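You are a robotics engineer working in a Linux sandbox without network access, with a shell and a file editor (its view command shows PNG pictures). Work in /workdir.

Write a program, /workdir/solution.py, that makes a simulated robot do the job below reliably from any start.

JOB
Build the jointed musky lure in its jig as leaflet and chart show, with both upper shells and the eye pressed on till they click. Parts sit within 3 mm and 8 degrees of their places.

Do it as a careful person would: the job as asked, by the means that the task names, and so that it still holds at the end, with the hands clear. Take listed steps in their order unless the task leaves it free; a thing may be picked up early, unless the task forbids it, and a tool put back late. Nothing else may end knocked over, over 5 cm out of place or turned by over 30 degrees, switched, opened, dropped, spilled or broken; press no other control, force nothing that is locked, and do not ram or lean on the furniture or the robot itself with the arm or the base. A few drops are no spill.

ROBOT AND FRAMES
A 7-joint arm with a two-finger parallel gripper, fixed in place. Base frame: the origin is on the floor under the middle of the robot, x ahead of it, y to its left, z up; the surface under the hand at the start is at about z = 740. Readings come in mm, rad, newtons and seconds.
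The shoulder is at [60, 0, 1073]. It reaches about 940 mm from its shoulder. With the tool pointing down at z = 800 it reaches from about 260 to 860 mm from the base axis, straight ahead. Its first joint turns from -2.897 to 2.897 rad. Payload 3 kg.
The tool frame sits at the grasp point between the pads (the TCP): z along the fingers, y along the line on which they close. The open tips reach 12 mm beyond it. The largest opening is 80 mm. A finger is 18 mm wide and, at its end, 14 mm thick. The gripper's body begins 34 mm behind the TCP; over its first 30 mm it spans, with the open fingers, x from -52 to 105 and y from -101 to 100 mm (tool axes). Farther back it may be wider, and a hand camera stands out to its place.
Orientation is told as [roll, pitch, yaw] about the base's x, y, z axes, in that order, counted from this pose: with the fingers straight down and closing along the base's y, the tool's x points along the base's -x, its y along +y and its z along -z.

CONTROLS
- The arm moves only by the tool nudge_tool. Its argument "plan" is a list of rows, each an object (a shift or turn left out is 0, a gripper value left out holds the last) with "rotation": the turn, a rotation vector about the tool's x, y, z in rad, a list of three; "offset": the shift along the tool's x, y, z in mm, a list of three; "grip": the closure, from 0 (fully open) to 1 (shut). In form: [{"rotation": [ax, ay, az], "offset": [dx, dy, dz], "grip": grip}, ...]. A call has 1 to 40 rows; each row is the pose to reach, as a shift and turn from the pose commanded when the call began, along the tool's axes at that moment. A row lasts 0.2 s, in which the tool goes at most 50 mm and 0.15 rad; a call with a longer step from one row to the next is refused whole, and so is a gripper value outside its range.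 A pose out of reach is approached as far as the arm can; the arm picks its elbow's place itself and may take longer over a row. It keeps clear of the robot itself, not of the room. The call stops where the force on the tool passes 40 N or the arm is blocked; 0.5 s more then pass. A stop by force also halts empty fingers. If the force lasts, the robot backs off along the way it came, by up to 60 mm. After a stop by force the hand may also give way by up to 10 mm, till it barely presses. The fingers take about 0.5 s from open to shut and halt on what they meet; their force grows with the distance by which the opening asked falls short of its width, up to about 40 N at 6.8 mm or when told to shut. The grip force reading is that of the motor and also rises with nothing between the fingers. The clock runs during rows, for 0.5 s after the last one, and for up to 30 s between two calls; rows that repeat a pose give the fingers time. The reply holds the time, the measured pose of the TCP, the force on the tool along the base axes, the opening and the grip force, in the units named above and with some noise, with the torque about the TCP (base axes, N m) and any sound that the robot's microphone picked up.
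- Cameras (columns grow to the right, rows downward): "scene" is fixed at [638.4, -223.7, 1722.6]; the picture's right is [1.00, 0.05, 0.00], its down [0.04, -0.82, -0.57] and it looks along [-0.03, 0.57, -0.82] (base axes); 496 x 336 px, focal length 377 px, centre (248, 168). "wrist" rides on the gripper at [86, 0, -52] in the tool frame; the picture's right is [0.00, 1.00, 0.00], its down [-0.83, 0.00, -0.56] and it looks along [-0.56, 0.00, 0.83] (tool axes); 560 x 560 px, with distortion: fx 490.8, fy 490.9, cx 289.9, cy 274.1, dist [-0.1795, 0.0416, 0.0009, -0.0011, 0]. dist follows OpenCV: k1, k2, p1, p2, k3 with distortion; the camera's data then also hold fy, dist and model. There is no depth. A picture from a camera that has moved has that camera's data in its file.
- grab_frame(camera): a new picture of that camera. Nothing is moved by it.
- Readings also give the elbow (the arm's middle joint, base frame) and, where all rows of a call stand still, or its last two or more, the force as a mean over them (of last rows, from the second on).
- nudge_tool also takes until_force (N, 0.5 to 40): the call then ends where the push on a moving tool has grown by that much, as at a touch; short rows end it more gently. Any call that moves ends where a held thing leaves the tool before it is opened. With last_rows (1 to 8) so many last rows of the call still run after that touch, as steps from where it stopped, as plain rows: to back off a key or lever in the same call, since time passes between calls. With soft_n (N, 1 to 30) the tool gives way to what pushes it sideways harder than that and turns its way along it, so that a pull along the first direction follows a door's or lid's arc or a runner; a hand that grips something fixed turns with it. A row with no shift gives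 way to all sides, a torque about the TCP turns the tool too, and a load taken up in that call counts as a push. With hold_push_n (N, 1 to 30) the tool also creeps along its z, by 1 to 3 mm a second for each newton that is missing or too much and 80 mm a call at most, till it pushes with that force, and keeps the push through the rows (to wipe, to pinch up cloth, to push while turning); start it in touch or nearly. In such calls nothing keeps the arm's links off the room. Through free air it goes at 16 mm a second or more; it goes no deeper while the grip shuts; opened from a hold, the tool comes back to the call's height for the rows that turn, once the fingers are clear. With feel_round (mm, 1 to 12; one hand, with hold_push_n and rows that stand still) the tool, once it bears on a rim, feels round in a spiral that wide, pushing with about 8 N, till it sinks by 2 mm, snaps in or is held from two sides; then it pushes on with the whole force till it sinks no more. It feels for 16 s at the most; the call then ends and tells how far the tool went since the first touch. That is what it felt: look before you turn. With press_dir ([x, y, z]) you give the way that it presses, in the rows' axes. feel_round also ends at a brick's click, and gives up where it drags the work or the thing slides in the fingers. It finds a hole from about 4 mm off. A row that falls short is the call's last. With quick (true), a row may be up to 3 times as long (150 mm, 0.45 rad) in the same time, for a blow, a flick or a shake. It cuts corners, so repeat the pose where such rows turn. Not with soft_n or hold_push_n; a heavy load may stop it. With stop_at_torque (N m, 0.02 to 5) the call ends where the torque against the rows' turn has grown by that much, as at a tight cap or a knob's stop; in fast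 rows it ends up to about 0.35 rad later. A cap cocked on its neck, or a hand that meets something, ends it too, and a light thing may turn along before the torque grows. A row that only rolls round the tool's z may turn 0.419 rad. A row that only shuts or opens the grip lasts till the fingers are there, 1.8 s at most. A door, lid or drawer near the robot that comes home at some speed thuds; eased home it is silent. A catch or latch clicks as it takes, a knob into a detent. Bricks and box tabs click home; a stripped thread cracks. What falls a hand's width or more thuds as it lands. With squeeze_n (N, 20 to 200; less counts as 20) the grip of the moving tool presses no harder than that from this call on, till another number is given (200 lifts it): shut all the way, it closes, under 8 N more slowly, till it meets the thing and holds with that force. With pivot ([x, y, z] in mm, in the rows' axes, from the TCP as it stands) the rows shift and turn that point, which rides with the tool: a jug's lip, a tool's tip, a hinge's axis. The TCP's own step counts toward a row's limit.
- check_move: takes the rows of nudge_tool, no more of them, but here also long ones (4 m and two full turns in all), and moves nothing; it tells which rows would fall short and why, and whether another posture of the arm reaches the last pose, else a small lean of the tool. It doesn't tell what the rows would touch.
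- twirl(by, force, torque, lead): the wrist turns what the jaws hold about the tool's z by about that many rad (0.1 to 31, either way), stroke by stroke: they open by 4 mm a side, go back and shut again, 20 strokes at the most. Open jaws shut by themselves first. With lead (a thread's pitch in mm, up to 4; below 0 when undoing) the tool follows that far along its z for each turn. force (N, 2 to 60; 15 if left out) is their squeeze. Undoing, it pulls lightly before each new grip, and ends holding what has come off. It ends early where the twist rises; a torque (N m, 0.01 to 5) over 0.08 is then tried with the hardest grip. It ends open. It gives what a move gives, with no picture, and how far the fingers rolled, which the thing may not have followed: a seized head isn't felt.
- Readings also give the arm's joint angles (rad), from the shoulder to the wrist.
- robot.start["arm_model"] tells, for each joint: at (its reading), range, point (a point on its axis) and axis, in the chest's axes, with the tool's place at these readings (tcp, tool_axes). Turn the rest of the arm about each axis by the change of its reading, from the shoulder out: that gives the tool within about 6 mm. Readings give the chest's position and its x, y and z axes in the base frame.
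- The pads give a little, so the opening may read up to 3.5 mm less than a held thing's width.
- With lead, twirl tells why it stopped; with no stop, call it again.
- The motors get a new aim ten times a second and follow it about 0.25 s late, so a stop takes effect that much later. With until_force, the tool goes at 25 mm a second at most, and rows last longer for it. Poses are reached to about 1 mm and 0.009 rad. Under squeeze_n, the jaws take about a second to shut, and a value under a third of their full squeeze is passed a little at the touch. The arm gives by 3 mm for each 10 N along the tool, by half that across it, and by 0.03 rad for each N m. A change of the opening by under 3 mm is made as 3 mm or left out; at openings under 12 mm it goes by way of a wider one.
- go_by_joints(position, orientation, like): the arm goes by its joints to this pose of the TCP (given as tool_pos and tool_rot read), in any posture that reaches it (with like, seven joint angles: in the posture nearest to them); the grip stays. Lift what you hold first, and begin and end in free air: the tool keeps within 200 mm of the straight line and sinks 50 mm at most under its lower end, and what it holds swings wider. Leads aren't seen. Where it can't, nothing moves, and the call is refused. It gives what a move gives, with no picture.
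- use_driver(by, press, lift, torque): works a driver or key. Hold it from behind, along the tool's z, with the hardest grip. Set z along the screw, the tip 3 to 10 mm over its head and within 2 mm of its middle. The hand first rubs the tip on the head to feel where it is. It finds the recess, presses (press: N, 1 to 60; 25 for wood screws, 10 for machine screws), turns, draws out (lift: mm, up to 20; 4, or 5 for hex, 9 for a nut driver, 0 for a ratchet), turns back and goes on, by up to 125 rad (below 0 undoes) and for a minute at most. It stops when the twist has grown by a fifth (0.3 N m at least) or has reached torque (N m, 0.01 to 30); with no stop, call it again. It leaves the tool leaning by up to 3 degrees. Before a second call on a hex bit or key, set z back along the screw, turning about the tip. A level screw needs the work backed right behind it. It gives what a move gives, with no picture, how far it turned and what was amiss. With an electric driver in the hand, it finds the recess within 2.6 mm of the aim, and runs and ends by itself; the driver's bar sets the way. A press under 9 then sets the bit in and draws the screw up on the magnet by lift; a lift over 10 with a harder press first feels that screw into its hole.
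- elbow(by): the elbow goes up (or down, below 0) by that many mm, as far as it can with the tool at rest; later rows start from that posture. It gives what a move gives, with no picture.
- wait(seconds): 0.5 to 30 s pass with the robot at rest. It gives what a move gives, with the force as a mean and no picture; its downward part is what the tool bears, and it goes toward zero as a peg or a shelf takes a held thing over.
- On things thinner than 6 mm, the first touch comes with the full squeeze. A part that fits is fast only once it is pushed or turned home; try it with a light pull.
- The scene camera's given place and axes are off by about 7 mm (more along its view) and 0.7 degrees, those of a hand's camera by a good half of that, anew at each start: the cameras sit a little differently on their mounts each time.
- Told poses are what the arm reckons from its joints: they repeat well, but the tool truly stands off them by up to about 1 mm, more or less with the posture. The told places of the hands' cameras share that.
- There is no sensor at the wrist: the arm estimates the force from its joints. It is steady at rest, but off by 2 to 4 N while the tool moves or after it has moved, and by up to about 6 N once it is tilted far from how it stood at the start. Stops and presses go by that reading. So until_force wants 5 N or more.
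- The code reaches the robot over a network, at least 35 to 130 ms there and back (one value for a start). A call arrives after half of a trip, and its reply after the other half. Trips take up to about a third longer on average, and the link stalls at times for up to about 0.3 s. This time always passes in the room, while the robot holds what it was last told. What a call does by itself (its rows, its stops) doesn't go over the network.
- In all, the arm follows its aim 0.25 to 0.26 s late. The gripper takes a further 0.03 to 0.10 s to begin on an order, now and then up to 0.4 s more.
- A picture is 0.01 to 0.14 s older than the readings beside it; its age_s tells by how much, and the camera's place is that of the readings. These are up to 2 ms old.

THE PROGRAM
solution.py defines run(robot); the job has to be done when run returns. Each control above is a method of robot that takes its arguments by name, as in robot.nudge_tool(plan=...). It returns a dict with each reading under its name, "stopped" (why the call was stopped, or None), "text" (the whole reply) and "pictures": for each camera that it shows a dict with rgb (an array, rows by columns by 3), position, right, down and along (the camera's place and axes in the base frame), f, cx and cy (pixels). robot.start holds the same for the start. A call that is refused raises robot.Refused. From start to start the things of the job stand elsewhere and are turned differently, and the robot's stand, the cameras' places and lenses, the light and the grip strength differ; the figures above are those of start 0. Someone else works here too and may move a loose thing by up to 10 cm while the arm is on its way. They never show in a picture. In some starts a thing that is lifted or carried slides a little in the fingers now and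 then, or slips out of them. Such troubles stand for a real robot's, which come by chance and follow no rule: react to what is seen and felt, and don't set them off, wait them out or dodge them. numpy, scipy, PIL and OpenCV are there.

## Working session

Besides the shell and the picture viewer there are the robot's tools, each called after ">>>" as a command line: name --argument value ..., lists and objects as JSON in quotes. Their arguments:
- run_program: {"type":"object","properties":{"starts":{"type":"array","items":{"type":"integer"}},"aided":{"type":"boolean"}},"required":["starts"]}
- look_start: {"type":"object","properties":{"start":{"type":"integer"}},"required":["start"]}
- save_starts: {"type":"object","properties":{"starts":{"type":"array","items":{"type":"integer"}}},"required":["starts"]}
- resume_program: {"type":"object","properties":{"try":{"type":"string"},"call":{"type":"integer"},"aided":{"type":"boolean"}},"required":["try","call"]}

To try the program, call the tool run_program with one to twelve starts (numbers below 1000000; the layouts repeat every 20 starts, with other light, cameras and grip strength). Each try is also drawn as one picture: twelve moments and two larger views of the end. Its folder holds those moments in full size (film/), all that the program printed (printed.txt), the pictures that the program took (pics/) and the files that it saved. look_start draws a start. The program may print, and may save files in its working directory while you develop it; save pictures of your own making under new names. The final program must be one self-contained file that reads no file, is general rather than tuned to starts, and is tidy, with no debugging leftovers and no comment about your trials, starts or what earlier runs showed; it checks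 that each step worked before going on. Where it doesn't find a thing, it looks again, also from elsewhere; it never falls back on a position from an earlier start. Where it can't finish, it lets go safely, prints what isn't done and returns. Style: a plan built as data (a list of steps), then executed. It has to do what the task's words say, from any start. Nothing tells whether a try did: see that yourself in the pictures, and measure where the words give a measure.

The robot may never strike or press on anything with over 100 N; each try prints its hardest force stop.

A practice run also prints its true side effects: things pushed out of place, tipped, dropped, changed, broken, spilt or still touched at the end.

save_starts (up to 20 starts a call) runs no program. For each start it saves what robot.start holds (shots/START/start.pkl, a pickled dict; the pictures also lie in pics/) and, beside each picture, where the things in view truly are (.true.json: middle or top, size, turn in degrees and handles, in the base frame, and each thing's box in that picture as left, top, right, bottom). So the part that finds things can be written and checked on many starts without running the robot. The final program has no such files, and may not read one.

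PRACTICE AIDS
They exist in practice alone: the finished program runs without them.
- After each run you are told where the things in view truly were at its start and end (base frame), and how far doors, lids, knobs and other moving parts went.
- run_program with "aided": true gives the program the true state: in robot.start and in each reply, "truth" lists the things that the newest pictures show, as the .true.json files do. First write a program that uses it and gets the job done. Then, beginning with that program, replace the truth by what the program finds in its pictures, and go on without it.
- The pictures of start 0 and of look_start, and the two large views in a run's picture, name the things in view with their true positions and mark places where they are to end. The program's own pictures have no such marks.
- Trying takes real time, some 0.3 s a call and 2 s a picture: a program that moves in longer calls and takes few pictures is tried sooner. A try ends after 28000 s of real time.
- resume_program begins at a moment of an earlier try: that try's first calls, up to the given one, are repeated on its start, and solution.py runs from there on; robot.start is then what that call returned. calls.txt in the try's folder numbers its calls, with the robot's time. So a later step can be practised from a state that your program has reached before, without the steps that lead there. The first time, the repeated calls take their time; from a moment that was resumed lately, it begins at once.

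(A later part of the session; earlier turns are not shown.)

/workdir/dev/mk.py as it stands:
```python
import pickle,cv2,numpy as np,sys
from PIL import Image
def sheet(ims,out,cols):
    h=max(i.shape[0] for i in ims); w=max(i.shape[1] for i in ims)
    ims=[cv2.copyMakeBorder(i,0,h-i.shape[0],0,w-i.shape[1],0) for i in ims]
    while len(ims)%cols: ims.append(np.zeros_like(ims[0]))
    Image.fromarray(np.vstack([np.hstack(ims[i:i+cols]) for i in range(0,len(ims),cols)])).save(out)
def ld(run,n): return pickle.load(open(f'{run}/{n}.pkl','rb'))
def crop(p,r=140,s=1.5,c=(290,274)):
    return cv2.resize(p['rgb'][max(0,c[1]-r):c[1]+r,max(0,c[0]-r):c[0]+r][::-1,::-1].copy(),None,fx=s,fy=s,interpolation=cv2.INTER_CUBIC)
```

```bash
cd /workdir; sed -n 1,330p src/6_job.py
```

```text
# ---------------------------------------------------------------- the job

@dataclass
class Step:
    part: str
    holder: str           # what the part goes into or onto
    seat: np.ndarray      # the part's pose on the holder
    entry: float          # how far above its seat the part first meets the holder
    click: bool = False
    covers: bool = False  # whether the part hides its holder from the camera
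    slotted: bool = False  # whether it goes in only where the lip's tang meets a slot


def pocket(pockets, index, yaw=0.0):
    return level(*pockets[index][:2], SEAM - POCKET_DEPTH, yaw)


PLAN = [
    Step('lower tail shell', 'jig', level(-93), 14, covers=True),
    Step('lower head shell', 'jig', level(58), 14, covers=True),
    Step('joint link', 'lower head shell', pocket(HEAD_POCKETS, 0) @ level(-19), POCKET_DEPTH),
    Step('rattle chamber', 'lower head shell', pocket(HEAD_POCKETS, 1), POCKET_DEPTH),
    Step('small slug', 'lower tail shell', pocket(TAIL_POCKETS, 2), POCKET_DEPTH),
    Step('large slug', 'lower head shell', pocket(HEAD_POCKETS, 2), POCKET_DEPTH),
    Step('wire hanger', 'lower tail shell', pocket(TAIL_POCKETS, 0, PI), POCKET_DEPTH),
    Step('wire hanger', 'lower tail shell', pocket(TAIL_POCKETS, 1, -PI / 2), POCKET_DEPTH),
    Step('wire hanger', 'lower head shell', pocket(HEAD_POCKETS, 3, -PI / 2), POCKET_DEPTH),
    Step('wire hanger', 'lower head shell', pocket(HEAD_POCKETS, 4), POCKET_DEPTH),
    Step('diving lip', 'lower head shell', level(46.5, -32.8), 12, slotted=True),
    Step('upper tail shell', 'lower tail shell', level(z=SEAM), 8, click=True, covers=True),
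    Step('upper head shell', 'lower head shell', level(z=SEAM), 8, click=True, covers=True, slotted=True),
    Step('glass eye', 'upper head shell', level(*EYE_SEAT), 4, click=True),
]

SEATED = {'joint link': link(POCKET_DEPTH), 'wire hanger': hanger(POCKET_DEPTH),
          'rattle chamber': cylinder(8.5, POCKET_DEPTH), 'small slug': cylinder(7.5, POCKET_DEPTH),
          'large slug': cylinder(10, POCKET_DEPTH)}

LOOK = 55.0           # how far the hand stands back from a grasp for a close look
RELEASE = 6.0         # by how much the fingers open to let go
ARCS = [(0.9, 7, 430, 0), (0.9, 6, 420, 0.3), (1.05, 9, 600, 0.15)]   # half angle, pictures, radius and pitch of a sweep
cheapest = itemgetter(0)


def play(part, shift, turn):
    """The shift and turn that a part can have between the fingers."""
    return ((0, shift), 0) if part == 'diving lip' else (shift, 0 if part in ROUND_PARTS else turn)


class Unfinished(Exception):
    """The job can't go on."""


class Builder:
    def __init__(self, robot):
        self.arm = Arm(robot)
        scene = robot.start['pictures']['scene']
        eye, along = np.array(scene['position']), np.array(scene['along'])
        self.middle = bearing(eye + along * (TABLE - eye[2]) / along[2])
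        self.colour = self.chart = None
        self.built = []          # the jig and what has been set in
        self.loose = []          # what lies on the table
        self.walls = NO_POINTS
        self.held = None         # the part in the hand, with its pose in the tool frame
        self.width = 0.0         # its width between the fingers
        self.source = None       # where it was picked up
        self.lost = None         # a part that has to be found again, with its likeliest pose
        self.lip_in_block = True
        self.clicks = 0          # the clicks heard before the present step

    # ---- moving

    def obstacles(self, *without):
        return np.vstack([solid([t for t in self.built + self.loose if t not in without]), self.walls])

    def travel(self, goal, opening=None):
        """Goes to a pose, as low as what lies on the way allows, and round the boards."""
        start, end = coordinates(self.arm.tool), coordinates(goal)
        wide = max(self.arm.opening, opening or 0)
        for radius in (np.inf, 760, 700, 640, 580, 500):
            inner = [np.r_[c[0], min(c[1], radius), c[2:]] for c in (start, end)]
            way = np.vstack([np.linspace(start, inner[0], 6), np.linspace(*inner, 40), np.linspace(inner[1], end, 6)])
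            way[:, 2] = np.maximum(way[:, 2].min() if self.held else way[:, 2], self.cruising_heights(way, wide))
            poses = [from_coordinates(c) for c in way]
            if all(stretch(T) < STRETCH_LIMIT + 2 and clearance(T, wide, near(self.walls, T, 230)) > 0 for T in poses):
                break
        if not self.arm.route([start, *way, end], 26 if self.held else 42, opening):
            raise Trouble('the move was stopped')
        if norm(self.arm.tool[:3, 3] - goal[:3, 3]) > 12 or angle_between(self.arm.tool, goal) > 0.06:
            self.arm.change_posture(raised(goal, 60))
            self.arm.line(goal)

    def cruising_heights(self, way, opening):
        """For each point of a way, the height at which hand and load pass over everything."""
        fingers = [box(-9, 9, -opening / 2 - 14, opening / 2 + 14, 0, TIP)] + (self.held.bodies() if self.held else [])
        points = solid(self.built + self.loose)
        places = np.array([polar(*c[:3])[:2] for c in way])
        distance = norm(places[:, None] - points[None, :, :2], axis=2)
        heights = []
        for carried in (np.vstack(fingers), HAND_CORNERS):
            reach = norm(carried[:, :2], axis=1).max() + 12
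            tops = (points[:, 2] - 0.8 * np.maximum(distance - reach, 0)).max(1, initial=TABLE + (14 if self.held else 25))
            heights.append(tops + [10 - (carried @ from_coordinates(c)[2, :3]).min() for c in way])
        return np.maximum(*heights)

    def overview(self, point, height=275):
        """A picture of a place from above, with the fingers out of the way."""
        azimuth, radius = bearing(point), norm(point[:2] - SHOULDER[:2])
        pitch = 0.3
        T = tool_pose(polar(azimuth, np.clip(radius - 25 - 0.3 * height, 330, 680), TABLE + height - 65), azimuth, pitch)
        self.travel(T, 80)
        return self.arm.snap()

    def side_view(self, T):
        """A picture of the lip's face."""
        azimuth, radius = coordinates(T)[:2]
        options = [(tool_pose(polar(azimuth, radius - back, T[2, 3] + 95), yaw_of(T) + turn + half), back / 20 + abs(turn))
                   for back in (0, 30, 60, 90) for turn in (0, 0.5, -0.5) for half in (0, PI)]
        self.travel(min(options, key=lambda o: o[1] + cost_of(o[0], 80, near(self.walls, o[0])))[0], 80)
        return self.arm.snap()

    def look_round(self, point):
        """Pictures of a place from four sides, as far apart as the arm's reach and the boards allow."""
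        back = pose(-apply(self.arm.rig.told, [0, 0, 215]))
        poses = [tool_pose(point, bearing(point) + turn, pitch, roll) @ back
                 for turn in ALL_ROUND[::2] for pitch in (0.05, 0.35, 0.6, -0.2) for roll in (0, 0.4, -0.4)]
        costs = np.array([cost_of(T, 80, near(self.walls, T, 230)) + 4 * (1 - abs(T[2, 2])) for T in poses])
        sights = np.array([(T @ self.arm.rig.told)[:3, 2] for T in poses])
        costs[sights[:, 2] > -0.7] = np.inf
        chosen = []
        for _ in range(4):
            spacing = norm(sights[:, None] - sights[chosen], axis=2).min(1, initial=0.8)
            chosen.append(np.argmin(costs - 8 * spacing))
        views = []
        for T in sorted((poses[i] for i in set(chosen) if costs[i] < np.inf), key=lambda T: coordinates(T)[5]):
            self.travel(T, 80)
            views.append(self.arm.snap())
        return views

    def sweep(self, half_angle, count, radius, pitch):
        views = []
        azimuths = self.middle + np.linspace(-half_angle, half_angle, count)
        for azimuth in azimuths[::-1] if bearing(self.arm.tool[:3, 3]) > self.middle else azimuths:
            self.travel(tool_pose(polar(azimuth, radius, TABLE + 275), azimuth, pitch), 80)
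            views.append(self.arm.snap())
        return views

    # ---- learning the table

    def survey(self):
        """Finds the jig, calibrates the camera on it, and notes parts and boards."""
        views, arcs = [], list(ARCS)
        while not self.built:
            if not arcs:
                raise Unfinished('the jig is not to be seen')
            views += self.sweep(*arcs.pop(0))
            self.colour = table_chroma(views)
            self.built = find_jig(Chart(views, self.colour), views)
        jig = self.built[0]
        self.calibrate(jig, facing(views, jig.pose, 3))
        self.built.append(Thing('tabs', jig.pose))
        self.chart = self.take_stock(views)
        while arcs and any(len(self.candidates(step.part)) < self.wanted(step.part) for step in PLAN):
            views += self.sweep(*arcs.pop(0))
            self.chart = self.take_stock(views)
        self.walls = find_walls(self.chart, views, self.built + self.loose)

    def calibrate(self, jig, far_views):
        """Fits the camera's mounting error and the jig's pose to pictures from all four sides."""
        rig, views = self.arm.rig, []
        for turn in (-PI / 2, 0, PI / 2, PI):
            yaw = bearing(jig.pose[:3, 3]) + turn
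            aim = apply(jig.pose, [0, -10, 0]) + 30 * np.array([np.cos(yaw), np.sin(yaw), 0])
            self.travel(tool_pose(aim, yaw, 0.1) @ pose(-apply(rig.told, [0, 0, 225])), 80)
            views.append(self.arm.snap())
        self.arm.learn_mount()
        views += far_views
        spread = np.array([15, 15, 0.03, 3, 3, 3, 0.01, 0.01, 0.01])

        def to_camera(x, view):
            return inv(view.camera @ pose(x[3:6], x[6:])) @ jig.pose @ level(x[0], x[1], 0, x[2])

        def accept(x):
            rig.correction, jig.pose = rig.correction @ pose(x[3:6], x[6:]), jig.pose @ level(x[0], x[1], 0, x[2])

        marks = rectangle(-80, 80, *JIG_BOARD[2:], 0)
        seen = [v.project(apply(track([v], jig.shape, jig.pose, 24, 0.05)[0], marks)) for v in views]
        accept(least_squares(lambda x: np.r_[np.ravel([v.pixels(apply(to_camera(x, v), marks)) - s
                                                       for v, s in zip(views, seen)]) / 3, x / spread],
                             np.zeros(9), x_scale=spread, loss='soft_l1').x)
        x, jig.quality, _ = fit([(v, v.cover(), jig.shape, to_camera) for v in views], spread, (12, 8, 5, 3, 2, 1.5))
        accept(x)
        dbg('calibrated', jig.quality, jig.pose[:2, 3], np.degrees(yaw_of(jig.pose)), rig.correction[:3, 3], np.degrees(Rotation.from_matrix(rig.correction[:3, :3]).as_rotvec()), rig.told[:3, 3], self.arm.bias)  #dbg

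    def take_stock(self, views):
        """Replaces what is known of the table, as far as the views show it."""
        chart = Chart(views, self.colour)
        found = find_big(chart, views, self.built, self.lip_in_block)
        kept = [t for t in self.loose if chart.shows(t) < 0.95 and t.name not in [f.name for f in found]]
        found += find_small(chart, views, self.built + found + [t for t in kept if 'shell' in t.name or 'block' in t.name])
        self.loose = found + [t for t in kept if all(gap(t, f) > 1 for f in found)]
        dbg('stock', [(t.name, t.pose[:2, 3].round(), round(t.quality, 2)) for t in found])  #dbg
        return chart

    def wanted(self, part):
        return sum(step.part == part for step in PLAN) - sum(t.name == part for t in self.built)

    def candidates(self, part):
        found = sorted((t for t in self.loose if t.part == part and t.quality > FAINT), key=lambda t: -t.quality)
        return found[:self.wanted(part)]

    def miss(self, thing):
        """Notes that a part isn't where it was thought to be."""
        self.loose = [t for t in self.loose if t is not thing]
        self.lost = thing

    def search(self, part, expected=None):
        """Finds a missing part, however it lies: where it is expected, then all over the table."""
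        known = [t for t in self.loose if t.part != part and (expected is not None or t.quality > SURE)]
        known += self.candidates(part)[:self.wanted(part) - 1]
        origin, tried = self.built[0].pose if expected is None else expected, []
        for arc in [None] * (expected is not None) + ARCS:
            self.take_stock(self.sweep(*arc) if arc else [self.overview(expected[:3, 3])])
            new = [t for t in self.loose if not any(k.name == t.name and apart(k.pose, t.pose) < 8 for k in known)]
            suspects = [t for t in new if t.part == part or t.quality < SURE]
            places = [(apart(t.pose, origin) + 120 * (t.part != part), t) for t in suspects]
            for _, suspect in sorted(places + [(115, Thing(part, origin, 0))] * (not arc), key=cheapest)[:3]:
                if suspect.name == 'block with lip':
                    return suspect
                if all(apart(suspect.pose, T) > 30 for T in tried):
                    tried.append(suspect.pose)
                    thing = self.inspect(part, suspect, [t for t in self.loose if t not in suspects])
                    if thing:
                        return thing
        if not self.candidates(part):
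            raise Unfinished(f'the {part} is not to be seen')
        return self.candidates(part)[0]

    def inspect(self, part, suspect, others):
        """Looks at a place from all round; the part, if it lies there."""
        views = self.look_round(apply(suspect.pose, suspect.shape.middle))
        thing = Hunt(views, part, self.colour, self.built + others).find(suspect.pose) if len(views) > 1 else None
        dbg('inspect', part, suspect.name, suspect.pose[:3, 3], suspect.quality, len(views), '->', thing and (thing.pose[:3, 3], round(thing.quality, 2), round(np.degrees(tilt_of(thing.pose))), thing.fallen, dbg_truth(part, thing.pose)))  #dbg
        dbg_hunt(part, suspect.pose, len(views), self.built + others)  #dbg
        if not thing and suspect.part == part and suspect.quality > SURE:
            return suspect
        if thing:
            self.loose = [t for t in self.loose if t in others or gap(t, thing) > 1] + [thing]
        return thing

    # ---- taking a part

    def holder(self, name):
        return next(t for t in self.built if t.name == name)

    def place_of(self, step):
        if step.part == 'joint link':
            return joining(self.holder('lower tail shell').pose @ pocket(TAIL_POCKETS, 3),
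                           self.holder('lower head shell').pose @ pocket(HEAD_POCKETS, 0))
        return self.holder(step.holder).pose @ step.seat

    def placing(self, step, tool, width):
        """The cost and the part's turn for setting it in with the tool standing so on it."""
        place = self.place_of(step)
        points = NO_POINTS if step.click else near(solid(self.built), place, 70)
        turns = ALL_ROUND if step.part in ROUND_PARTS else [0, PI] if step.part == 'joint link' else [0]
        return min((cost_of(place @ level(yaw=turn) @ tool, width + RELEASE, points), turn) for turn in turns)

    def options(self, thing, grasps, *ignored):
        points = near(self.obstacles(thing, *ignored), thing.pose, 260)
        costed = [(g.cost + cost_of(thing.pose @ g.tool, g.opening, points), thing, g) for g in grasps]
        return [option for option in costed if option[0] < np.inf]

    def choose(self, step, things):
        """The best thing to take and the grasp on it: to set it in, to fetch it, or to clear the way to it."""
        options = [o for t in things if t.part == step.part and not t.fallen for o in self.options(t, direct_grasps(t.part))]
        options = sorted(options, key=cheapest)[:1 if step.part in ROUND_PARTS else None]
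        options = [(cost + self.placing(step, g.tool, g.width)[0], t, g) for cost, t, g in options]
        options = [o for o in options if o[0] < np.inf] or [o for t in things for o in self.options(t, indirect_grasps(t))]
        if not options:
            first = things[0]
            grasps = indirect_grasps(first) + direct_grasps(first.part) * (not first.fallen)
            for other in sorted(self.loose, key=lambda t: apart(t.pose, first.pose))[1:4]:
                if not options and other.name in HOLDS and self.options(first, grasps, other):
                    options = self.options(other, indirect_grasps(other))
        if not options:
            self.drag(things[0])
            raise Trouble(f'there was no room to take the {things[0].part}')
        best = min(options, key=cheapest)  #dbg
        dbg('choose', best[1].name, best[1].pose[:2, 3], 'cost', best[0], 'direct', best[2].direct, 'open', best[2].opening, np.degrees(coordinates(best[1].pose @ best[2].tool)[3:]))  #dbg
        return min(options, key=cheapest)[1:]

    def hiding(self, thing):
        """The bodies that may stand in front of a thing, or right behind it."""
        return [b for t in self.built[2:] + self.loose if t is not thing and apart(t.pose, thing.pose) < 150 for b in t.bodies()]

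    def approach(self, step, thing):
        """Ends above a part that two looks in a row have shown at the same place."""
        faced = False
        for _ in range(6):
            thing, grasp = self.choose(step, [thing] if thing else self.candidates(step.part))
            sideways = thing.name == 'block with lip' and not faced
            if sideways:
                flipped = thing.pose @ inv(LIP_IN_BLOCK) @ level(yaw=PI) @ LIP_IN_BLOCK
                seen = best_fit([self.side_view(thing.pose)], [(thing.name, thing.pose), (thing.name, flipped)], 5, 0.1)
            else:
                self.travel(thing.pose @ grasp.tool @ pose((0, 0, -LOOK)), max(grasp.opening, 36))
                turn = 0 if thing.part in ROUND_PARTS else 0.06 if 'shell' in thing.part else 0.2
                shift, hidden = (3, []) if thing.fallen else (6, self.hiding(thing))
                seen = best_fit([self.arm.snap()], [(thing.name, thing.pose)], shift, turn * (not thing.fallen), hidden)
            dbg('look', thing.name, seen.quality, 'moved', (seen.pose - thing.pose)[:2, 3], np.degrees(wrap(yaw_of(seen.pose) - yaw_of(thing.pose))), dbg_truth(thing.part, seen.pose))  #dbg
            if seen.quality < (FAINT if thing.fallen or thing.name == 'diving lip' else CLEAR):
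                self.miss(thing)
                raise Trouble(f'the {thing.part} is not where it was')
            steady = apart(seen.pose, thing.pose) < 3.5 and angle_between(seen.pose, thing.pose) < 0.2
            thing.pose, faced = seen.pose, faced or sideways
            if steady and not sideways:
                return thing, grasp
        self.miss(thing)
        raise Trouble(f'the {thing.part} does not lie still')

    def grip(self, thing, grasp):
        """Takes the part, sees how it sits in the fingers, and lifts it."""
        arm, goal = self.arm, thing.pose @ grasp.tool
        self.miss(thing)
        arm.line(goal @ pose((0, 0, -32)), opening=grasp.opening)
        arm.line(goal @ pose((0, 0, -20)), goal, step=5, until_force=10)
        if norm((arm.tool - goal)[:3, 3]) > 3:
            raise Trouble('the fingers met something')
        arm.open(0)
```

```bash
cd /workdir; sed -n 330,601p src/6_job.py; cat dev/dbg.py dev/exp4.py
```

```text
        arm.open(0)
        guess = arm.tool @ inv(grasp.tool)
        askew = 0 if grasp.direct or 'shell' not in thing.part else abs(guess[:3, 0] @ arm.tool[:3, 1])
        seen = Thing(thing.part, guess)
        if not thing.fallen:
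            seen = best_fit([arm.snap()], [(thing.part, level(*guess[:2, 3], thing.pose[2, 3], yaw_of(guess)))],
                            *play(thing.part, 3 + 25 * askew, 0.06 + 1.2 * askew))
        dbg('shut', arm.opening, grasp.width, seen.quality, (inv(arm.tool) @ (seen.pose - guess))[:3, 3], np.degrees(wrap(yaw_of(seen.pose) - yaw_of(guess))), dbg_truth(thing.part, seen.pose))  #dbg
        slack = 3.7 + grasp.width * (0.25 if thing.fallen else askew)
        if not max(1.5, grasp.width - slack) < arm.opening < grasp.width + 1.5 + 2 * thing.fallen or seen.quality < FAINT:
            arm.open(grasp.opening)
            raise Trouble(f'the {thing.part} is not in the fingers')
        if thing.name == 'block with lip':
            self.loose.append(Thing('block', thing.pose @ inv(LIP_IN_BLOCK)))
        self.lip_in_block &= thing.part != 'diving lip'
        self.held, self.width = Thing(thing.part, inv(arm.tool) @ seen.pose, seen.quality), arm.opening + PADS_GIVE
        self.lost, self.source = None, seen.pose
        if not arm.line(raised(arm.tool, 20), step=7):
            raise Trouble('the lift was stopped')

    def drag(self, thing):
        """Draws a part out into the open, with the shut fingertips on top of it."""
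        self.miss(thing)
        plan = best_drag(thing, near(self.obstacles(), thing.pose, 300))
        dbg('drag', thing.name, plan and (plan[0][:3, 3], plan[1]))  #dbg
        if plan:
            start, move = plan
            self.travel(raised(start, 30), 0)
            self.arm.line(raised(start, -3), step=3, until_force=5)
            self.arm.line(pose(move) @ raised(self.arm.tool, -1.5), step=4, until_force=15)
            self.lost = Thing(thing.name, pose(0.8 * move) @ thing.pose)

    def free_spot(self, tool, part, shunned):
        """A place on the bare table for a tool and a part that stand so over it, far from the shunned things."""
        points, own = self.obstacles(), solid([Thing(self.held.name, part)])[::4]
        tree, now = cKDTree(points[:, :2]), self.arm.tool
        bare = cv2.distanceTransform(cv2.medianBlur(self.chart.table.astype(np.uint8), 15), cv2.DIST_L2, 3) * self.chart.cell

        def cost(spot):
            flat = apply(spot, own)
            room = min(tree.query(flat[:, :2])[0].min(), lookup(bare, self.chart.cells(flat)).min() + 5)
            if room < 12 or any(apart(spot, t.pose) < 220 for t in shunned):
                return 1000 - room
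            return (min(cost_of(spot @ tool, self.width + RELEASE, near(points, spot)), 500)
                    + max(0, 45 - room) / 5 + apart(spot, now) / 80 + angle_between(spot @ tool, now) / 3)

        return min((level(*polar(self.middle + turn, radius, TABLE), coordinates(now)[[0, 5]].sum() + yaw)
                    for radius in range(420, 730, 30) for turn in np.linspace(-0.8, 0.8, 25) for yaw in ALL_ROUND[::3]), key=cost)

    def set_down(self, shunned=()):
        """Stands the held part on the table."""
        risk, tool, part = standing(self.held.name, inv(self.held.pose))
        spot = self.free_spot(tool, part, shunned)
        dbg('set down', risk, spot[:2, 3], np.degrees(coordinates(spot @ tool)[3:]), (spot @ tool)[2, 3])  #dbg
        self.travel(raised(spot @ tool, 20))
        self.arm.line(raised(spot @ tool, -3), step=3, until_force=7)
        self.loose.append(Thing(self.held.name, spot @ part))
        self.release()

    def release(self):
        self.held = None
        self.arm.open(self.width + RELEASE)
        self.arm.line(self.arm.tool @ pose((0, 0, -LOOK)), step=12)

    # ---- setting a part in

    def set_in(self, step):
        """Brings the held part to its place, lowers it till it sits, and lets go."""
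        arm, held = self.arm, self.held
        turn = level(yaw=self.placing(step, inv(held.pose), self.width)[1])
        self.travel(raised(self.place_of(step) @ turn @ inv(held.pose), step.entry + 20))
        self.aim(step, arm.snap())
        place = self.place_of(step)
        if step.part == 'diving lip':
            self.lower(step, place @ level(y=-4) @ inv(held.pose))
            self.slide_home(place[:3, 1])
        else:
            self.lower(step, place @ turn @ inv(held.pose))
        if step.click:
            self.push()
        self.built.append(Thing(step.part, place @ turn))
        self.release()

    def lower(self, step, goal):
        """Lowers the held part into its seat: where it catches, a little to either side, and then by feel."""
        arm, lengthwise = self.arm, self.built[0].pose[:3, 0]

        def proud():
            dbg('proud', (arm.tool - goal)[2, 3], ((arm.tool - goal)[:3, 3] @ self.built[0].pose[:3, :2]))  #dbg
            return (arm.tool - goal)[2, 3] > max(3.2, step.entry / 2)

        arm.line(raised(goal, step.entry + 4), step=5, until_force=9)
        for shift in (0, 0.7, -0.7, 1.4, -1.4, 0) if step.slotted else (0,):
            aimed = pose(shift * lengthwise) @ goal
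            arm.line(raised(aimed, step.entry + 3), raised(aimed, -8), step=2, until_force=15 if step.click else 9)
            if not proud():
                return
        arm.follow([arm.tool] * 2, hold_push_n=10, feel_round=2.5 if step.click else 4, press_dir=(-arm.tool[2, :3]).tolist())
        arm.relax()
        if proud():
            raise Trouble(f'the {step.part} does not go in')

    def slide_home(self, inward):
        """Slides the held lip along its slot to the end, and eases it off that."""
        arm = self.arm
        start = arm.tool
        arm.line(raised(pose(11 * inward) @ start, 0.5), step=0.6, until_force=7)
        dbg('slid home', (arm.tool - start)[:3, 3] @ inward)  #dbg
        arm.line(pose(-0.8 * inward) @ arm.tool)

    def aim(self, step, view):
        """Renews the poses of the held part and of its holder from a picture of both."""
        held = self.held
        guess = view.tool @ held.pose
        if step.part != 'diving lip':
            T, quality = track([view], held.shape, guess, *play(step.part, 7 if step.covers else 3, 0.08))
            dbg('in hand', quality, held.quality, (inv(view.tool) @ (T - guess))[:3, 3], np.degrees(wrap(yaw_of(T) - yaw_of(guess))), dbg_truth(step.part, T))  #dbg
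            moved = apart(T, guess) > 1 or angle_between(T, guess) > 0.07
            if quality < 0.6 * held.quality or moved and not (step.covers and quality > 0.8 * held.quality):
                raise Trouble(f'the {step.part} has slid in the fingers')
            held.pose = inv(view.tool) @ T
        if not step.covers:
            for name in {step.holder, 'lower tail shell' if step.part == 'joint link' else step.holder}:
                self.refit(self.holder(name), view, [apply(view.tool, b) for b in held.bodies()])

    def refit(self, shell, view, hidden=()):
        above = [b for t in self.built[2:] if t is not shell and t.pose[2, 3] >= shell.pose[2, 3] - 1
                 for b in (SEATED[t.name].at(t.pose).bodies if t.name in SEATED else t.bodies())]
        T, quality = track([view], shell.shape, shell.pose, 2, 0.015, above + list(hidden))
        dbg('refit', shell.name, quality, (T - shell.pose)[:2, 3], np.degrees(wrap(yaw_of(T) - yaw_of(shell.pose))), dbg_truth(shell.name, T))  #dbg
        if quality > CLEAR:
            shell.pose = T

    def measure(self, step, thing, view):
        """How far a part lies from its place, and how well its outline fits there."""
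        if not step.covers:
            self.refit(self.holder(step.holder), view)
        place = self.place_of(step)
        shape, turn = SEATED.get(step.part, thing.shape), 0.03 if step.covers else 0.15
        T, quality = track([view], shape, level(*place[:3, 3], yaw_of(thing.pose)), 4, 0 if step.part in ROUND_PARTS else turn)
        dbg('check', step.part, quality, (inv(place) @ T)[:2, 3], np.degrees(wrap(yaw_of(T) - yaw_of(thing.pose))), dbg_truth(step.part, T))  #dbg
        if quality > FAINT:
            thing.pose = T
        return apart(T, place), quality

    def check(self, step):
        """Sees that the last part sits in its place; one that stands askew in its pocket is pressed straight."""
        thing, look = self.built[-1], self.arm.tool
        off, quality = self.measure(step, thing, self.side_view(thing.pose) if step.part == 'diving lip' else self.arm.snap())
        if step.part in SEATED and (off > 1.9 or quality < 0.46):
            for x in (-19, 19) if step.part == 'joint link' else (0,):
                self.touch(apply(self.place_of(step), [x, 0, 16]))
            self.arm.line(look, opening=40)
            off, quality = self.measure(step, thing, self.arm.snap())
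        if quality < CLEAR or off > 2.5:
            off, quality = self.measure(step, thing, self.overview(thing.pose[:3, 3], 220))
        if (quality < FAINT or off > 2.5) and not (step.click and self.clicked()):
            self.miss(self.built.pop())
            raise Trouble(f'the {step.part} does not sit in its place')

    def touch(self, point, press=False):
        """Puts the shut fingers on a point from above, and presses if asked."""
        top = tool_pose(point + [0, 0, TIP], yaw_of(self.arm.tool) + PI)
        self.arm.line(raised(top, 25), opening=0)
        self.arm.line(raised(top, 8), raised(top, -4), step=3, until_force=9)
        if press:
            self.push()
        self.arm.line(raised(top, 25))

    def clicked(self):
        return self.arm.clicks > self.clicks

    def push(self):
        """Presses down, harder each time, till there is a click."""
        for force in (22, 36):
            if not self.clicked():
                self.arm.line(raised(self.arm.tool, -force * GIVE[2] - 5), step=1.5, until_force=force)
                self.arm.relax()

    def press_home(self, step):
        """Presses on a part that has not clicked in the fingers."""
        thing = self.built[-1]
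        for x in (0, 25, -25) if step.covers else (0, 0):
            if not self.clicked():
                self.touch(apply(thing.pose, [x, 0, thing.shape.bodies[0][:, 2].max()]), press=True)
        if not self.clicked():
            self.miss(self.built.pop())
            raise Trouble(f'the {step.part} does not click')

    # ---- the steps

    def sits(self, step, thing):
        """Whether a part that was lost has come to lie in its very place."""
        offset = inv(self.place_of(step)) @ thing.pose
        turn = 0 if step.part in ROUND_PARTS else wrap(2 * yaw_of(offset)) / 2 if step.part == 'joint link' else yaw_of(offset)
        return thing.part == step.part and norm(offset[:3, 3]) < 2.2 and max(tilt_of(offset), abs(turn)) < 0.1

    def attempt(self, step):
        """One go at a step; False if it only served to bring a part to where it can be taken."""
        thing = None
        self.arm.lift_elbow()
        if self.lost or not self.candidates(step.part):
            thing = self.search(self.lost.part, self.lost.pose) if self.lost else self.search(step.part)
            self.lost = None
            if thing.part != step.part and not thing.fallen:
                return False
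        if thing and self.sits(step, thing) and not step.click:
            self.loose.remove(thing)
            self.built.append(thing)
            return True
        thing, grasp = self.approach(step, thing)
        self.grip(thing, grasp)
        if not grasp.direct:
            self.set_down(self.candidates(step.part)[:1] if thing.part != step.part and not thing.fallen else ())
            if thing.fallen:
                self.miss(self.loose[-1])
            return False
        self.set_in(step)
        self.check(step)
        if step.click:
            self.press_home(step)
        return True

    def carry_out(self, step):
        self.clicks, troubled = self.arm.clicks, False
        for _ in range(14):
            try:
                if troubled:
                    self.free_hand()
                troubled = False
                if self.attempt(step):
                    return
            except Trouble as trouble:
                print(f'Trying again: {trouble}.')
                dbg('TROUBLE', trouble)  #dbg
                troubled = True
        raise Unfinished(f'the {step.part} could not be set in')

    def free_hand(self):
        """Backs off after a trouble, and sets down what is still held."""
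        arm = self.arm
        arm.line(raised(arm.tool, 25), step=8)
        if self.held and arm.opening < 0.4 * self.width:
            T = arm.tool @ self.held.pose
            back = self.source[:2, 3] - T[:2, 3]
            self.lost = Thing(self.held.name, level(*T[:2, 3] + back * min(1, 40 / (norm(back) + 1)), TABLE, yaw_of(T)))
            self.held = None
        if self.held:
            self.set_down()

    def withdraw(self):
        if self.held:
            self.free_hand()
        self.overview(self.built[0].pose[:3, 3] if self.built else self.arm.tool[:3, 3])


def run(robot):
    builder, todo = Builder(robot), list(PLAN)
    try:
        builder.survey()
        while todo:
            dbg('=====', todo[0].part)  #dbg
            builder.carry_out(todo[0])
            todo.pop(0)
    except (Trouble, Unfinished, robot.Refused) as reason:
        print(f"Stopped: {reason}. Not done: {', '.join(step.part for step in todo)}.")
    try:
        builder.withdraw()
    except (Trouble, robot.Refused) as reason:
        print(f'The hand could not be withdrawn: {reason}.')
    if not todo:
        print('The lure is built.')


# ---- development only
import pickle, time
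np.set_printoptions(suppress=True, precision=2, linewidth=250)
LOG = [None]; REC = []; CLOCK = [0, 0]
def dbg(*a):
    a = [round(x, 2) if isinstance(x, (float, np.floating)) else x for x in a]
    print(f'[{len(REC)} {CLOCK[0]:.0f}s]', *a, file=LOG[0], flush=True)
STD = ('clock','tool_pos','tool_rot','ft_force','moment','gripper_width','grip_force','joint angles','elbow','chest position','chest axes','stops so far','mean force')
def dbg_move(arm, goal):
    L = arm.reply; CLOCK[0] = L['clock']
    extra = [l[:150] for l in L['text'].split('\n') if l.split(':')[0] not in STD and not l.startswith(('joints allow', 'truth'))]
    dbg('    mv', arm.tool[:3, 3].round(1), 'err', (arm.tool - goal)[:3, 3].round(1), 'F', L['ft_force'], 'w', L['gripper_width'], 'q', L['joint angles'][2], L['joint angles'][6], *extra)
TRUTH = [None]
def dbg_truth(name, T):
    name = {'small slug': 'small ballast slug', 'large slug': 'large ballast slug'}.get(name, name)
    c = [t for t in TRUTH[0] or [] if t['name'] == name]
    if not c: return ''
    p = apply(T, [12.3 if name == 'wire hanger' else 0, 0, 0])
    if tilt_of(T) > 0.1: p = apply(T, [12.3, 0, 8] if name == 'wire hanger' else SHAPES[name.replace(' ballast', '')].middle)
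    t = min(c, key=lambda t: norm(p[:2] - t['centre'][:2]))
    return f"| true {(p - t['centre'])[:2].round(1)} dz {p[2] - t['foot_top_z'][0]:.1f} dyaw {np.degrees(wrap(yaw_of(T) - np.radians(t['yaw']))):.0f} tilt {t['tilt']}"
def dbg_hunt(part, guess, n, known):
    with open('hunts.pkl', 'ab') as f: pickle.dump((part, guess, n, len(REC), [(t.name, t.pose) for t in known]), f)
class Recorder:
    def __init__(s, r): s.r = r; s.start = r.start; s.Refused = r.Refused; s.f = open('rec.pkl', 'wb'); s.save('start', {}, r.start)
    def save(s, n, k, L):
        L = dict(L); TRUTH[0] = L.get('truth') or (None if L.get('pictures') else TRUTH[0])
        if 'pictures' in L: L['pictures'] = {c: {a: b for a, b in p.items() if a != 'rgb'} for c, p in L['pictures'].items()}
        pickle.dump((n, k, L), s.f); s.f.flush()
    def __getattr__(s, n):
        def call(**k):
            L = getattr(s.r, n)(**k); REC.append(1); s.save(n, k, L); return L
        return call
_run = globals().get('run')
def run(robot):
    LOG[0] = open('log.txt', 'w')
    globals().get('dev_run', _run)(Recorder(robot))
_survey = Builder.survey
def _saving_survey(b):
    _survey(b); pickle.dump((b.arm.rig.told, b.arm.rig.correction, b.arm.bias, b.colour, b.built[0].pose), open('rig.pkl', 'wb'))
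Builder.survey = _saving_survey


# ---- development only: lets go of the part in mid-carry now and then
SLIP = 0.3
_travel = Builder.travel
_rng = [None]
def _slipping_travel(b, goal, opening=None):
    if _rng[0] is None and b.built: _rng[0] = np.random.default_rng(int(abs(b.built[0].pose[0, 3]) * 1000))
    arm = b.arm
    if not b.held or _rng[0].random() > SLIP * (2 if b.held.name == 'diving lip' else 1) or not getattr(b, 'setting', False):
        return _travel(b, goal, opening)
    def follow(poses, opening=None, **options):
        k = int(_rng[0].integers(1, max(2, len(poses) - 4)))
        plan = [{'offset': T[:3, 3].tolist(), 'rotation': Rotation.from_matrix(T[:3, :3]).as_rotvec().tolist()} for T in inv(arm.tool) @ np.array(poses[:k + 3][:40])]
        plan[min(k, len(plan) - 1)]['grip'] = float(np.clip(1 - (b.width + 10) / 80, 0, 1))
        arm.take(arm.robot.nudge_tool(plan=plan)); del arm.follow
        dbg('INJECTED slip', b.held.name, arm.tool[:3, 3])
        arm.line(raised(arm.tool, 30)); arm.open(0)
        raise Trouble('the part has slipped from the fingers')
    arm.follow = follow
    _travel(b, goal, opening)
Builder.travel = _slipping_travel
_set_in = Builder.set_in
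def _flag_set_in(b, step):
    b.setting = True
    try: _set_in(b, step)
    finally: b.setting = False
Builder.set_in = _flag_set_in
```

```bash
cd /workdir; cat dev/lg.sh dev/tr.sh dev/mv.sh; cat dev/off.py; ls runs | tail -20; dev/lg.sh 016_start2 480 700 | cut -c1-220
```

```text
#!/bin/sh
# dev/lg.sh run [from [to]] : log without moves
grep -v '  mv \|  snap \| stock ' runs/$1/log.txt | sed 's/  */ /g; s/\[ /[/g; s/ \]/]/g' | awk -F'[][ ]' -v a=${2:-0} -v b=${3:-99999} '$2>=a && $2<=b' | cut -c1-230
#!/bin/sh
# dev/tr.sh run [from [to]] : only troubles and rescues
dev/lg.sh "$@" | grep 'INJ\|TROUB\|inspect\|set down\|drag\|=====\|joints\|elbow' | sed 's/array//g; s/np.float64//g' | cut -c1-200
#!/bin/sh
grep -v ' stock ' runs/$1/log.txt | sed 's/  */ /g; s/\[ /[/g; s/ \]/]/g' | awk -F'[][ ]' -v a=${2:-0} -v b=${3:-99999} '$2>=a && $2<=b' | cut -c1-230
"""offline helpers"""
import sys,pickle,json,glob,os,time; sys.path.insert(0,'/workdir/dev')
os.system('cd /workdir; cat src/[0-9]*.py > dev/sol.py')
from sol import *
from mk import sheet, ld
np.set_printoptions(suppress=True,precision=2,linewidth=200)
def told(p):
    A=np.array([p['right'],p['down'],p['along']],float).T
    u,_,vt=np.linalg.svd(A); T=np.eye(4); T[:3,:3]=u@vt; T[:3,3]=p['position']; return T
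M0=np.eye(4); M0[:3,:3]=np.array([[0,1,0],[-.827,0,-.5622],[-.5622,0,.827]]).T; M0[:3,3]=[86.6,0,-52.3]
x15=pickle.load(open('/workdir/dev/cal15.pkl','rb')); C15=pose(x15[6:9],x15[9:12])
def mkview(p,corr=np.eye(4),w=None):
    r=Rig(); r.told=M0; r.correction=corr
    return View(p,r,p.get('w',80) if w is None else w)
def draw(v,items,s=2,pad=25,mask=None,crop=True,gap=3):
    im=cv2.resize(np.clip(v.image*1.25,0,255).astype(np.uint8),None,fx=s,fy=s,interpolation=cv2.INTER_CUBIC); al=[]
    mask=v.cover() if mask is None else mask
    for sh,T in items:
        P,_=v.outline(sh,inv(v.camera)@T,mask,gap); px=v.project(apply(T,P)); al.append(px)
        for p in ((px+.5)*s-.5).round().astype(int): cv2.circle(im,tuple(map(int,p)),0 if s<3 else 1,(0,255,255),-1)
    al=np.vstack(al) if al else []
    if crop and len(al):
        lo=(np.clip(al.min(0)-pad,0,559)*s).astype(int); hi=(np.clip(al.max(0)+pad,0,559)*s).astype(int); im=im[lo[1]:hi[1],lo[0]:hi[0]]
    return im[::-1,::-1].copy()
NAME={'small ballast slug':'small slug','large ballast slug':'large slug','slotted block':'block'}
def tpose(t):
    n=NAME.get(t['name'],t['name']); T=level(*t['centre'][:2],t['foot_top_z'][0],np.radians(t['yaw']))
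    if n=='wire hanger': T=T@level(-12.3)
    return n,T

def load_rec(run):
    """list of (name, kwargs, reply) with rgb put back"""
    out=[]; f=open(f'{run}/rec.pkl','rb')
    while True:
        try: out.append(pickle.load(f))
        except (EOFError,pickle.UnpicklingError): break
    pics=sorted(glob.glob(f'{run}/pics/*_wrist.png')); k=0
    for n,kw,L in out:
        if 'wrist' in (L.get('pictures') or {}):
            if k<len(pics): L['pictures']['wrist']['path']=pics[k]
            k+=1
    return out
def rgb(p):
    if 'rgb' not in p: p['rgb']=cv2.imread(p['path'])[...,::-1].copy()
    return p
class Replay:
    """plays back a recorded run, as long as the calls are the same"""
    class Refused(Exception): pass
    def __init__(s,run):
        s.rec=load_rec(run); s.i=0; s.start=s.rec[0][2]; rgb(s.start['pictures']['wrist'])
    def __getattr__(s,n):
        def call(**k):
            s.i+=1; m,_,L=s.rec[s.i]; assert m==n,(s.i,m,n)
            if 'wrist' in (L.get('pictures') or {}) and n=='grab_frame': rgb(L['pictures']['wrist'])
            return L
        return call
import sol as _sol
_sol.dbg=lambda *a: None; _sol.dbg_move=lambda *a: None; _sol.dbg_truth=lambda *a: ""; _sol.dbg_hunt=lambda *a: None
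class Run:
    """views of a recorded run, with its calibration"""
    def __init__(s,name):
        s.dir=f'/workdir/runs/{name}'; s.rec=load_rec(s.dir); f=f'{s.dir}/rig.pkl'
        if not os.path.exists(f):
            b=Builder(Replay(s.dir)); b.survey(); pickle.dump((b.arm.rig.told,b.arm.rig.correction,b.arm.bias,b.colour,b.built[0].pose),open(f,'wb'))
        s.rig=Rig(); s.rig.told,s.rig.correction,s.bias,s.colour,s.jig=pickle.load(open(f,'rb'))
    def view(s,i):
        w=[L['gripper_width'] for n,k,L in s.rec[:i+1] if 'gripper_width' in L][-1]
        return View(rgb(s.rec[i][2]['pictures']['wrist']),s.rig,w)
    def truth(s,i,name):
        return [tpose(t)[1] for t in s.rec[i][2]['truth'] if tpose(t)[0]==name]
def show(ims,cols):
    if os.path.exists('/workdir/dev/a.png'): os.remove('/workdir/dev/a.png')
    sheet(ims,'/workdir/dev/a.png',cols)
013_start11
013_start12
013_start13
013_start14
013_start3
013_start4
013_start5
013_start6
013_start7
013_start8
013_start9
014_start8
015_start1
015_start4
015_start7
015_start8
016_start0
016_start1
016_start2
016_start5
[480 983s] proud 0.81 [-0.19 -0.22]
[483 986s] refit lower head shell 0.71 [0.39 -0.08] -0.2 | true [1.7 -1.8] dz 0.0 dyaw -0 tilt 0
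[483 986s] check wire hanger 0.63 [0.45 0.03] 0.46 | true [1.3 -2.] dz 0.0 dyaw 0 tilt 0
[483 986s] ===== wire hanger
[483 986s] choose wire hanger [428.76 391.77] cost 0.8 direct True open 27.89 [0. 0. 166.09]
[485 994s] look wire hanger 0.65 moved [0.31 -0.91] 1.15 | true [0.2 -2.2] dz 0.0 dyaw -0 tilt 0
[489 998s] shut 10.6 11.89 0.65 [0.18 -0.04 0.29] -0.53 | true [0.2 -2.3] dz 0.0 dyaw -1 tilt 0
[492 1002s] in hand 0.62 0.65 [-0.66 -0.29 -0.] 0.64 | true [-0.6 -1.8] dz 0.0 dyaw -0 tilt 0
[492 1002s] refit lower head shell 0.77 [-0.83 0.11] -0.06 | true [0.9 -1.7] dz 0.0 dyaw -0 tilt 0
[494 1007s] proud 0.6 [-0.01 0.55]
[497 1010s] refit lower head shell 0.78 [0.11 0.07] 0.1 | true [1. -1.6] dz 0.0 dyaw -0 tilt 0
[497 1010s] check wire hanger 0.65 [0.55 -0.05] -0.05 | true [0.4 -1.4] dz 0.0 dyaw -0 tilt 0
[497 1010s] ===== diving lip
[497 1010s] choose block with lip [690.99 509.44] cost 1.2 direct True open 20.0 [-0. -5. -10.29]
[499 1012s] look block with lip 0.57 moved [0.16 0.76] -0.39 | true [0.1 -1.8] dz 0.0 dyaw -1 tilt 0
[499 1012s] choose block with lip [691.15 510.19] cost 1.27 direct True open 20.0 [-0. -5. -10.72]
[501 1017s] look block with lip 0.67 moved [0.29 0.48] 0.44 | true [0.4 -1.3] dz 0.0 dyaw -0 tilt 0
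[505 1021s] shut 3.0 4.0 0.6 [0.29 0. -0.58] -0.0 | true [1. -1.7] dz 0.0 dyaw -0 tilt 1
[507 1022s] INJECTED slip diving lip [538.92 362.33 821.98]
[509 1027s] TROUBLE the part has slipped from the fingers
[520 1044s] inspect diving lip diving lip [573.36 395.88 740.] 0 4 -> (array([630.53, 439.65, 740.8]), 0.54, 27, True, '| true [1.4 -3.1] dz 26.9 dyaw 176 tilt 154')
[520 1044s] choose diving lip [630.53 439.65] cost 0.52 direct False open 20 [-3.6 -17.16 -2.36]
[522 1056s] look diving lip 0.52 moved [0.53 0.43] 0.0 | true [1.9 -2.7] dz 26.9 dyaw 176 tilt 154
[525 1060s] shut 4.2 4 1.0 [0. 0. 0.] 0.0 | true [2.1 -0.8] dz 27.7 dyaw -180 tilt 154
[526 1062s] set down 0.35 [687.13 353.71] [0. 9. 50.01] 764.48
[540 1087s] inspect diving lip diving lip [687.13 353.71 740.] 0 4 -> (array([687.73, 352.49, 740.]), 0.65, 0, False, '| true [0.7 -1.5] dz 0.0 dyaw -180 tilt 180')
[540 1087s] choose upper head shell [727.16 193.96] cost 0.0 direct False open 75.86 [0. 0. 40.04]
[542 1106s] look upper head shell 0.81 moved [0.18 -0.53] 0.11 | true [0.3 -1.6] dz 0.0 dyaw 0 tilt 0
[546 1110s] shut 52.8 53.86 0.9 [-0.81 -0.06 0.38] -0.14 | true [-0.2 -1.6] dz 0.0 dyaw 0 tilt 0
[547 1112s] set down 0.03 [561.74 91.41] [0. 0. 46.25] 755.16
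[551 1121s] choose upper tail shell [519.15 233.94] cost 0.24 direct False open 58.43 [0. 0. 41.47]
[553 1124s] look upper tail shell 0.71 moved [-0.07 -0.32] -0.29 | true [1.1 -2.4] dz 0.0 dyaw -0 tilt 0
[557 1128s] shut 35.3 36.43 0.76 [0.15 -0.49 0.06] -0.49 | true [0.4 -2.1] dz 0.0 dyaw -1 tilt 0
[558 1129s] set down 0.02 [419.09 271.21] [0. 0. 76.12] 754.22
[562 1138s] choose glass eye [736.81 86.37] cost 0.01 direct False open 30.84 [0. 0. 37.73]
[564 1141s] look glass eye 0.98 moved [0.27 -0.19] -0.0 | true [0.1 -1.8] dz 0.0 dyaw -68 tilt 0
[568 1145s] shut 13.7 14.84 0.96 [0.86 0.21 -0.22] 0.0 | true [-0.5 -2.5] dz 0.0 dyaw -68 tilt 0
[569 1147s] set down 0.01 [656.14 67.97] [0. 0. 38.33] 753.49
[573 1155s] choose upper tail shell [419.09 271.21] cost 0.36 direct False open 60.04 [0. 0. 74.26]
[575 1158s] look upper tail shell 0.8 moved [-2.97 -1.89] -0.01 | true [0.1 -1.7] dz 0.0 dyaw 0 tilt 0
[575 1158s] choose upper tail shell [416.12 269.32] cost 0.36 direct False open 60.04 [0. 0. 74.21]
[577 1161s] look upper tail shell 0.73 moved [0.13 0.38] -0.0 | true [0.3 -1.3] dz 0.0 dyaw 0 tilt 0
[581 1165s] shut 37.2 38.04 0.64 [0.08 -0.09 0.07] -0.1 | true [0.4 -1.1] dz 0.0 dyaw 0 tilt 0
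[582 1167s] set down 0.01 [419.09 271.21] [0. 0. 74.37] 754.31
[586 1174s] choose upper tail shell [419.09 271.21] cost 0.36 direct False open 60.04 [0. 0. 74.28]
[588 1176s] look upper tail shell 0.82 moved [-2.28 -1.73] 0.52 | true [0.8 -1.5] dz 0.0 dyaw -0 tilt 0
[592 1181s] shut 37.2 38.04 0.62 [-0.48 -0.14 -0.04] -0.17 | true [0.2 -0.9] dz 0.0 dyaw -0 tilt 0
[593 1182s] set down 0.03 [419.09 271.21] [0. 0. 74.84] 754.58
[597 1190s] choose upper tail shell [419.09 271.21] cost 0.36 direct False open 60.04 [0. 0. 74.66]
[599 1192s] look upper tail shell 0.78 moved [-1.69 -1.21] 0.22 | true [0.4 -2.] dz 0.0 dyaw -0 tilt 0
[603 1197s] shut 37.2 38.04 0.78 [-0.12 -0.09 -0.27] -0.08 | true [0.7 -1.5] dz 0.0 dyaw -0 tilt 0
[604 1198s] set down 0.05 [419.09 271.21] [0. 0. 75.02] 754.28
[608 1205s] choose upper tail shell [419.09 271.21] cost 0.36 direct False open 60.04 [0. 0. 74.9]
[610 1208s] look upper tail shell 0.73 moved [3.89 1.28] 0.81 | true [-0. -1.5] dz 0.0 dyaw -0 tilt 0
[610 1208s] choose upper tail shell [422.98 272.49] cost 0.36 direct False open 60.04 [0. 0. 75.88]
[612 1210s] look upper tail shell 0.81 moved [0.04 -0.05] -0.11 | true [0. -1.6] dz 0.0 dyaw -1 tilt 0
[616 1215s] shut 37.2 38.04 0.76 [-0.29 0.1 -0.] 0.07 | true [0.1 -1.7] dz 0.0 dyaw -1 tilt 0
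[617 1216s] set down 0.02 [419.09 271.21] [0. 0. 75.52] 753.92
[621 1224s] choose upper tail shell [419.09 271.21] cost 0.36 direct False open 60.04 [0. 0. 75.54]
[623 1226s] look upper tail shell 0.82 moved [-2.27 -1.37] 0.78 | true [0.8 -2.2] dz 0.0 dyaw 0 tilt 0
[627 1230s] shut 37.2 38.04 0.68 [-0.21 -0.18 -0.7] -0.31 | true [0.2 -1.7] dz 0.0 dyaw 0 tilt 0
[628 1232s] set down 0.01 [419.09 271.21] [0. 0. 76.59] 753.31
[632 1239s] choose upper tail shell [419.09 271.21] cost 0.36 direct False open 60.04 [0. 0. 76.2]
[634 1241s] look upper tail shell 0.81 moved [-1.92 4.79] 0.22 | true [0.2 -2.] dz 0.0 dyaw -1 tilt 0
[634 1241s] choose upper tail shell [417.16 276.] cost 0.36 direct False open 60.04 [0. 0. 75.79]
[636 1243s] look upper tail shell 0.79 moved [-0.06 0.29] -0.0 | true [0.1 -1.7] dz 0.0 dyaw -1 tilt 0
[640 1248s] shut 37.2 38.04 0.76 [-0.77 -0.15 -0.12] -0.1 | true [0.6 -1.1] dz 0.0 dyaw 0 tilt 0
[641 1250s] set down 0.01 [419.09 271.21] [0. 0. 76.46] 753.92
[645 1257s] choose upper tail shell [419.09 271.21] cost 0.36 direct False open 60.04 [0. 0. 76.26]
[647 1260s] look upper tail shell 0.83 moved [-2.66 -2.46] -0.84 | true [0.4 -2.2] dz 0.0 dyaw 0 tilt 0
[647 1260s] choose upper tail shell [416.43 268.75] cost 0.36 direct False open 60.04 [0. 0. 75.46]
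[649 1262s] look upper tail shell 0.76 moved [0.01 0.18] -0.06 | true [0.4 -2.1] dz 0.0 dyaw 0 tilt 0
[653 1266s] shut 37.2 38.04 0.72 [-0.06 0.04 0.18] 0.1 | true [-0.2 -1.] dz 0.0 dyaw -1 tilt 0
[654 1268s] set down 0.01 [419.09 271.21] [0. 0. 75.48] 754.06
[658 1276s] choose upper tail shell [419.09 271.21] cost 0.36 direct False open 60.04 [0. 0. 75.55]
[660 1278s] look upper tail shell 0.75 moved [-1.16 0.44] 0.71 | true [0.9 -1.4] dz 0.0 dyaw 0 tilt 0
[664 1282s] shut 37.2 38.04 0.73 [-0.27 0.02 -0.02] -0.26 | true [0.2 -1.1] dz 0.0 dyaw -0 tilt 0
[665 1283s] set down 0.01 [419.09 271.21] [0. 0. 76.43] 754.04
[669 1290s] choose upper tail shell [419.09 271.21] cost 0.36 direct False open 60.04 [0. 0. 76.11]
[671 1293s] look upper tail shell 0.78 moved [-0.65 -0.85] 0.52 | true [0.4 -1.6] dz 0.0 dyaw -1 tilt 0
[675 1298s] shut 37.2 38.04 0.68 [0.37 -0.04 0.17] 0.13 | true [0.3 -1.9] dz 0.0 dyaw -1 tilt 0
[676 1299s] set down 0.02 [419.09 271.21] [0. 0. 76.49] 754.31
```

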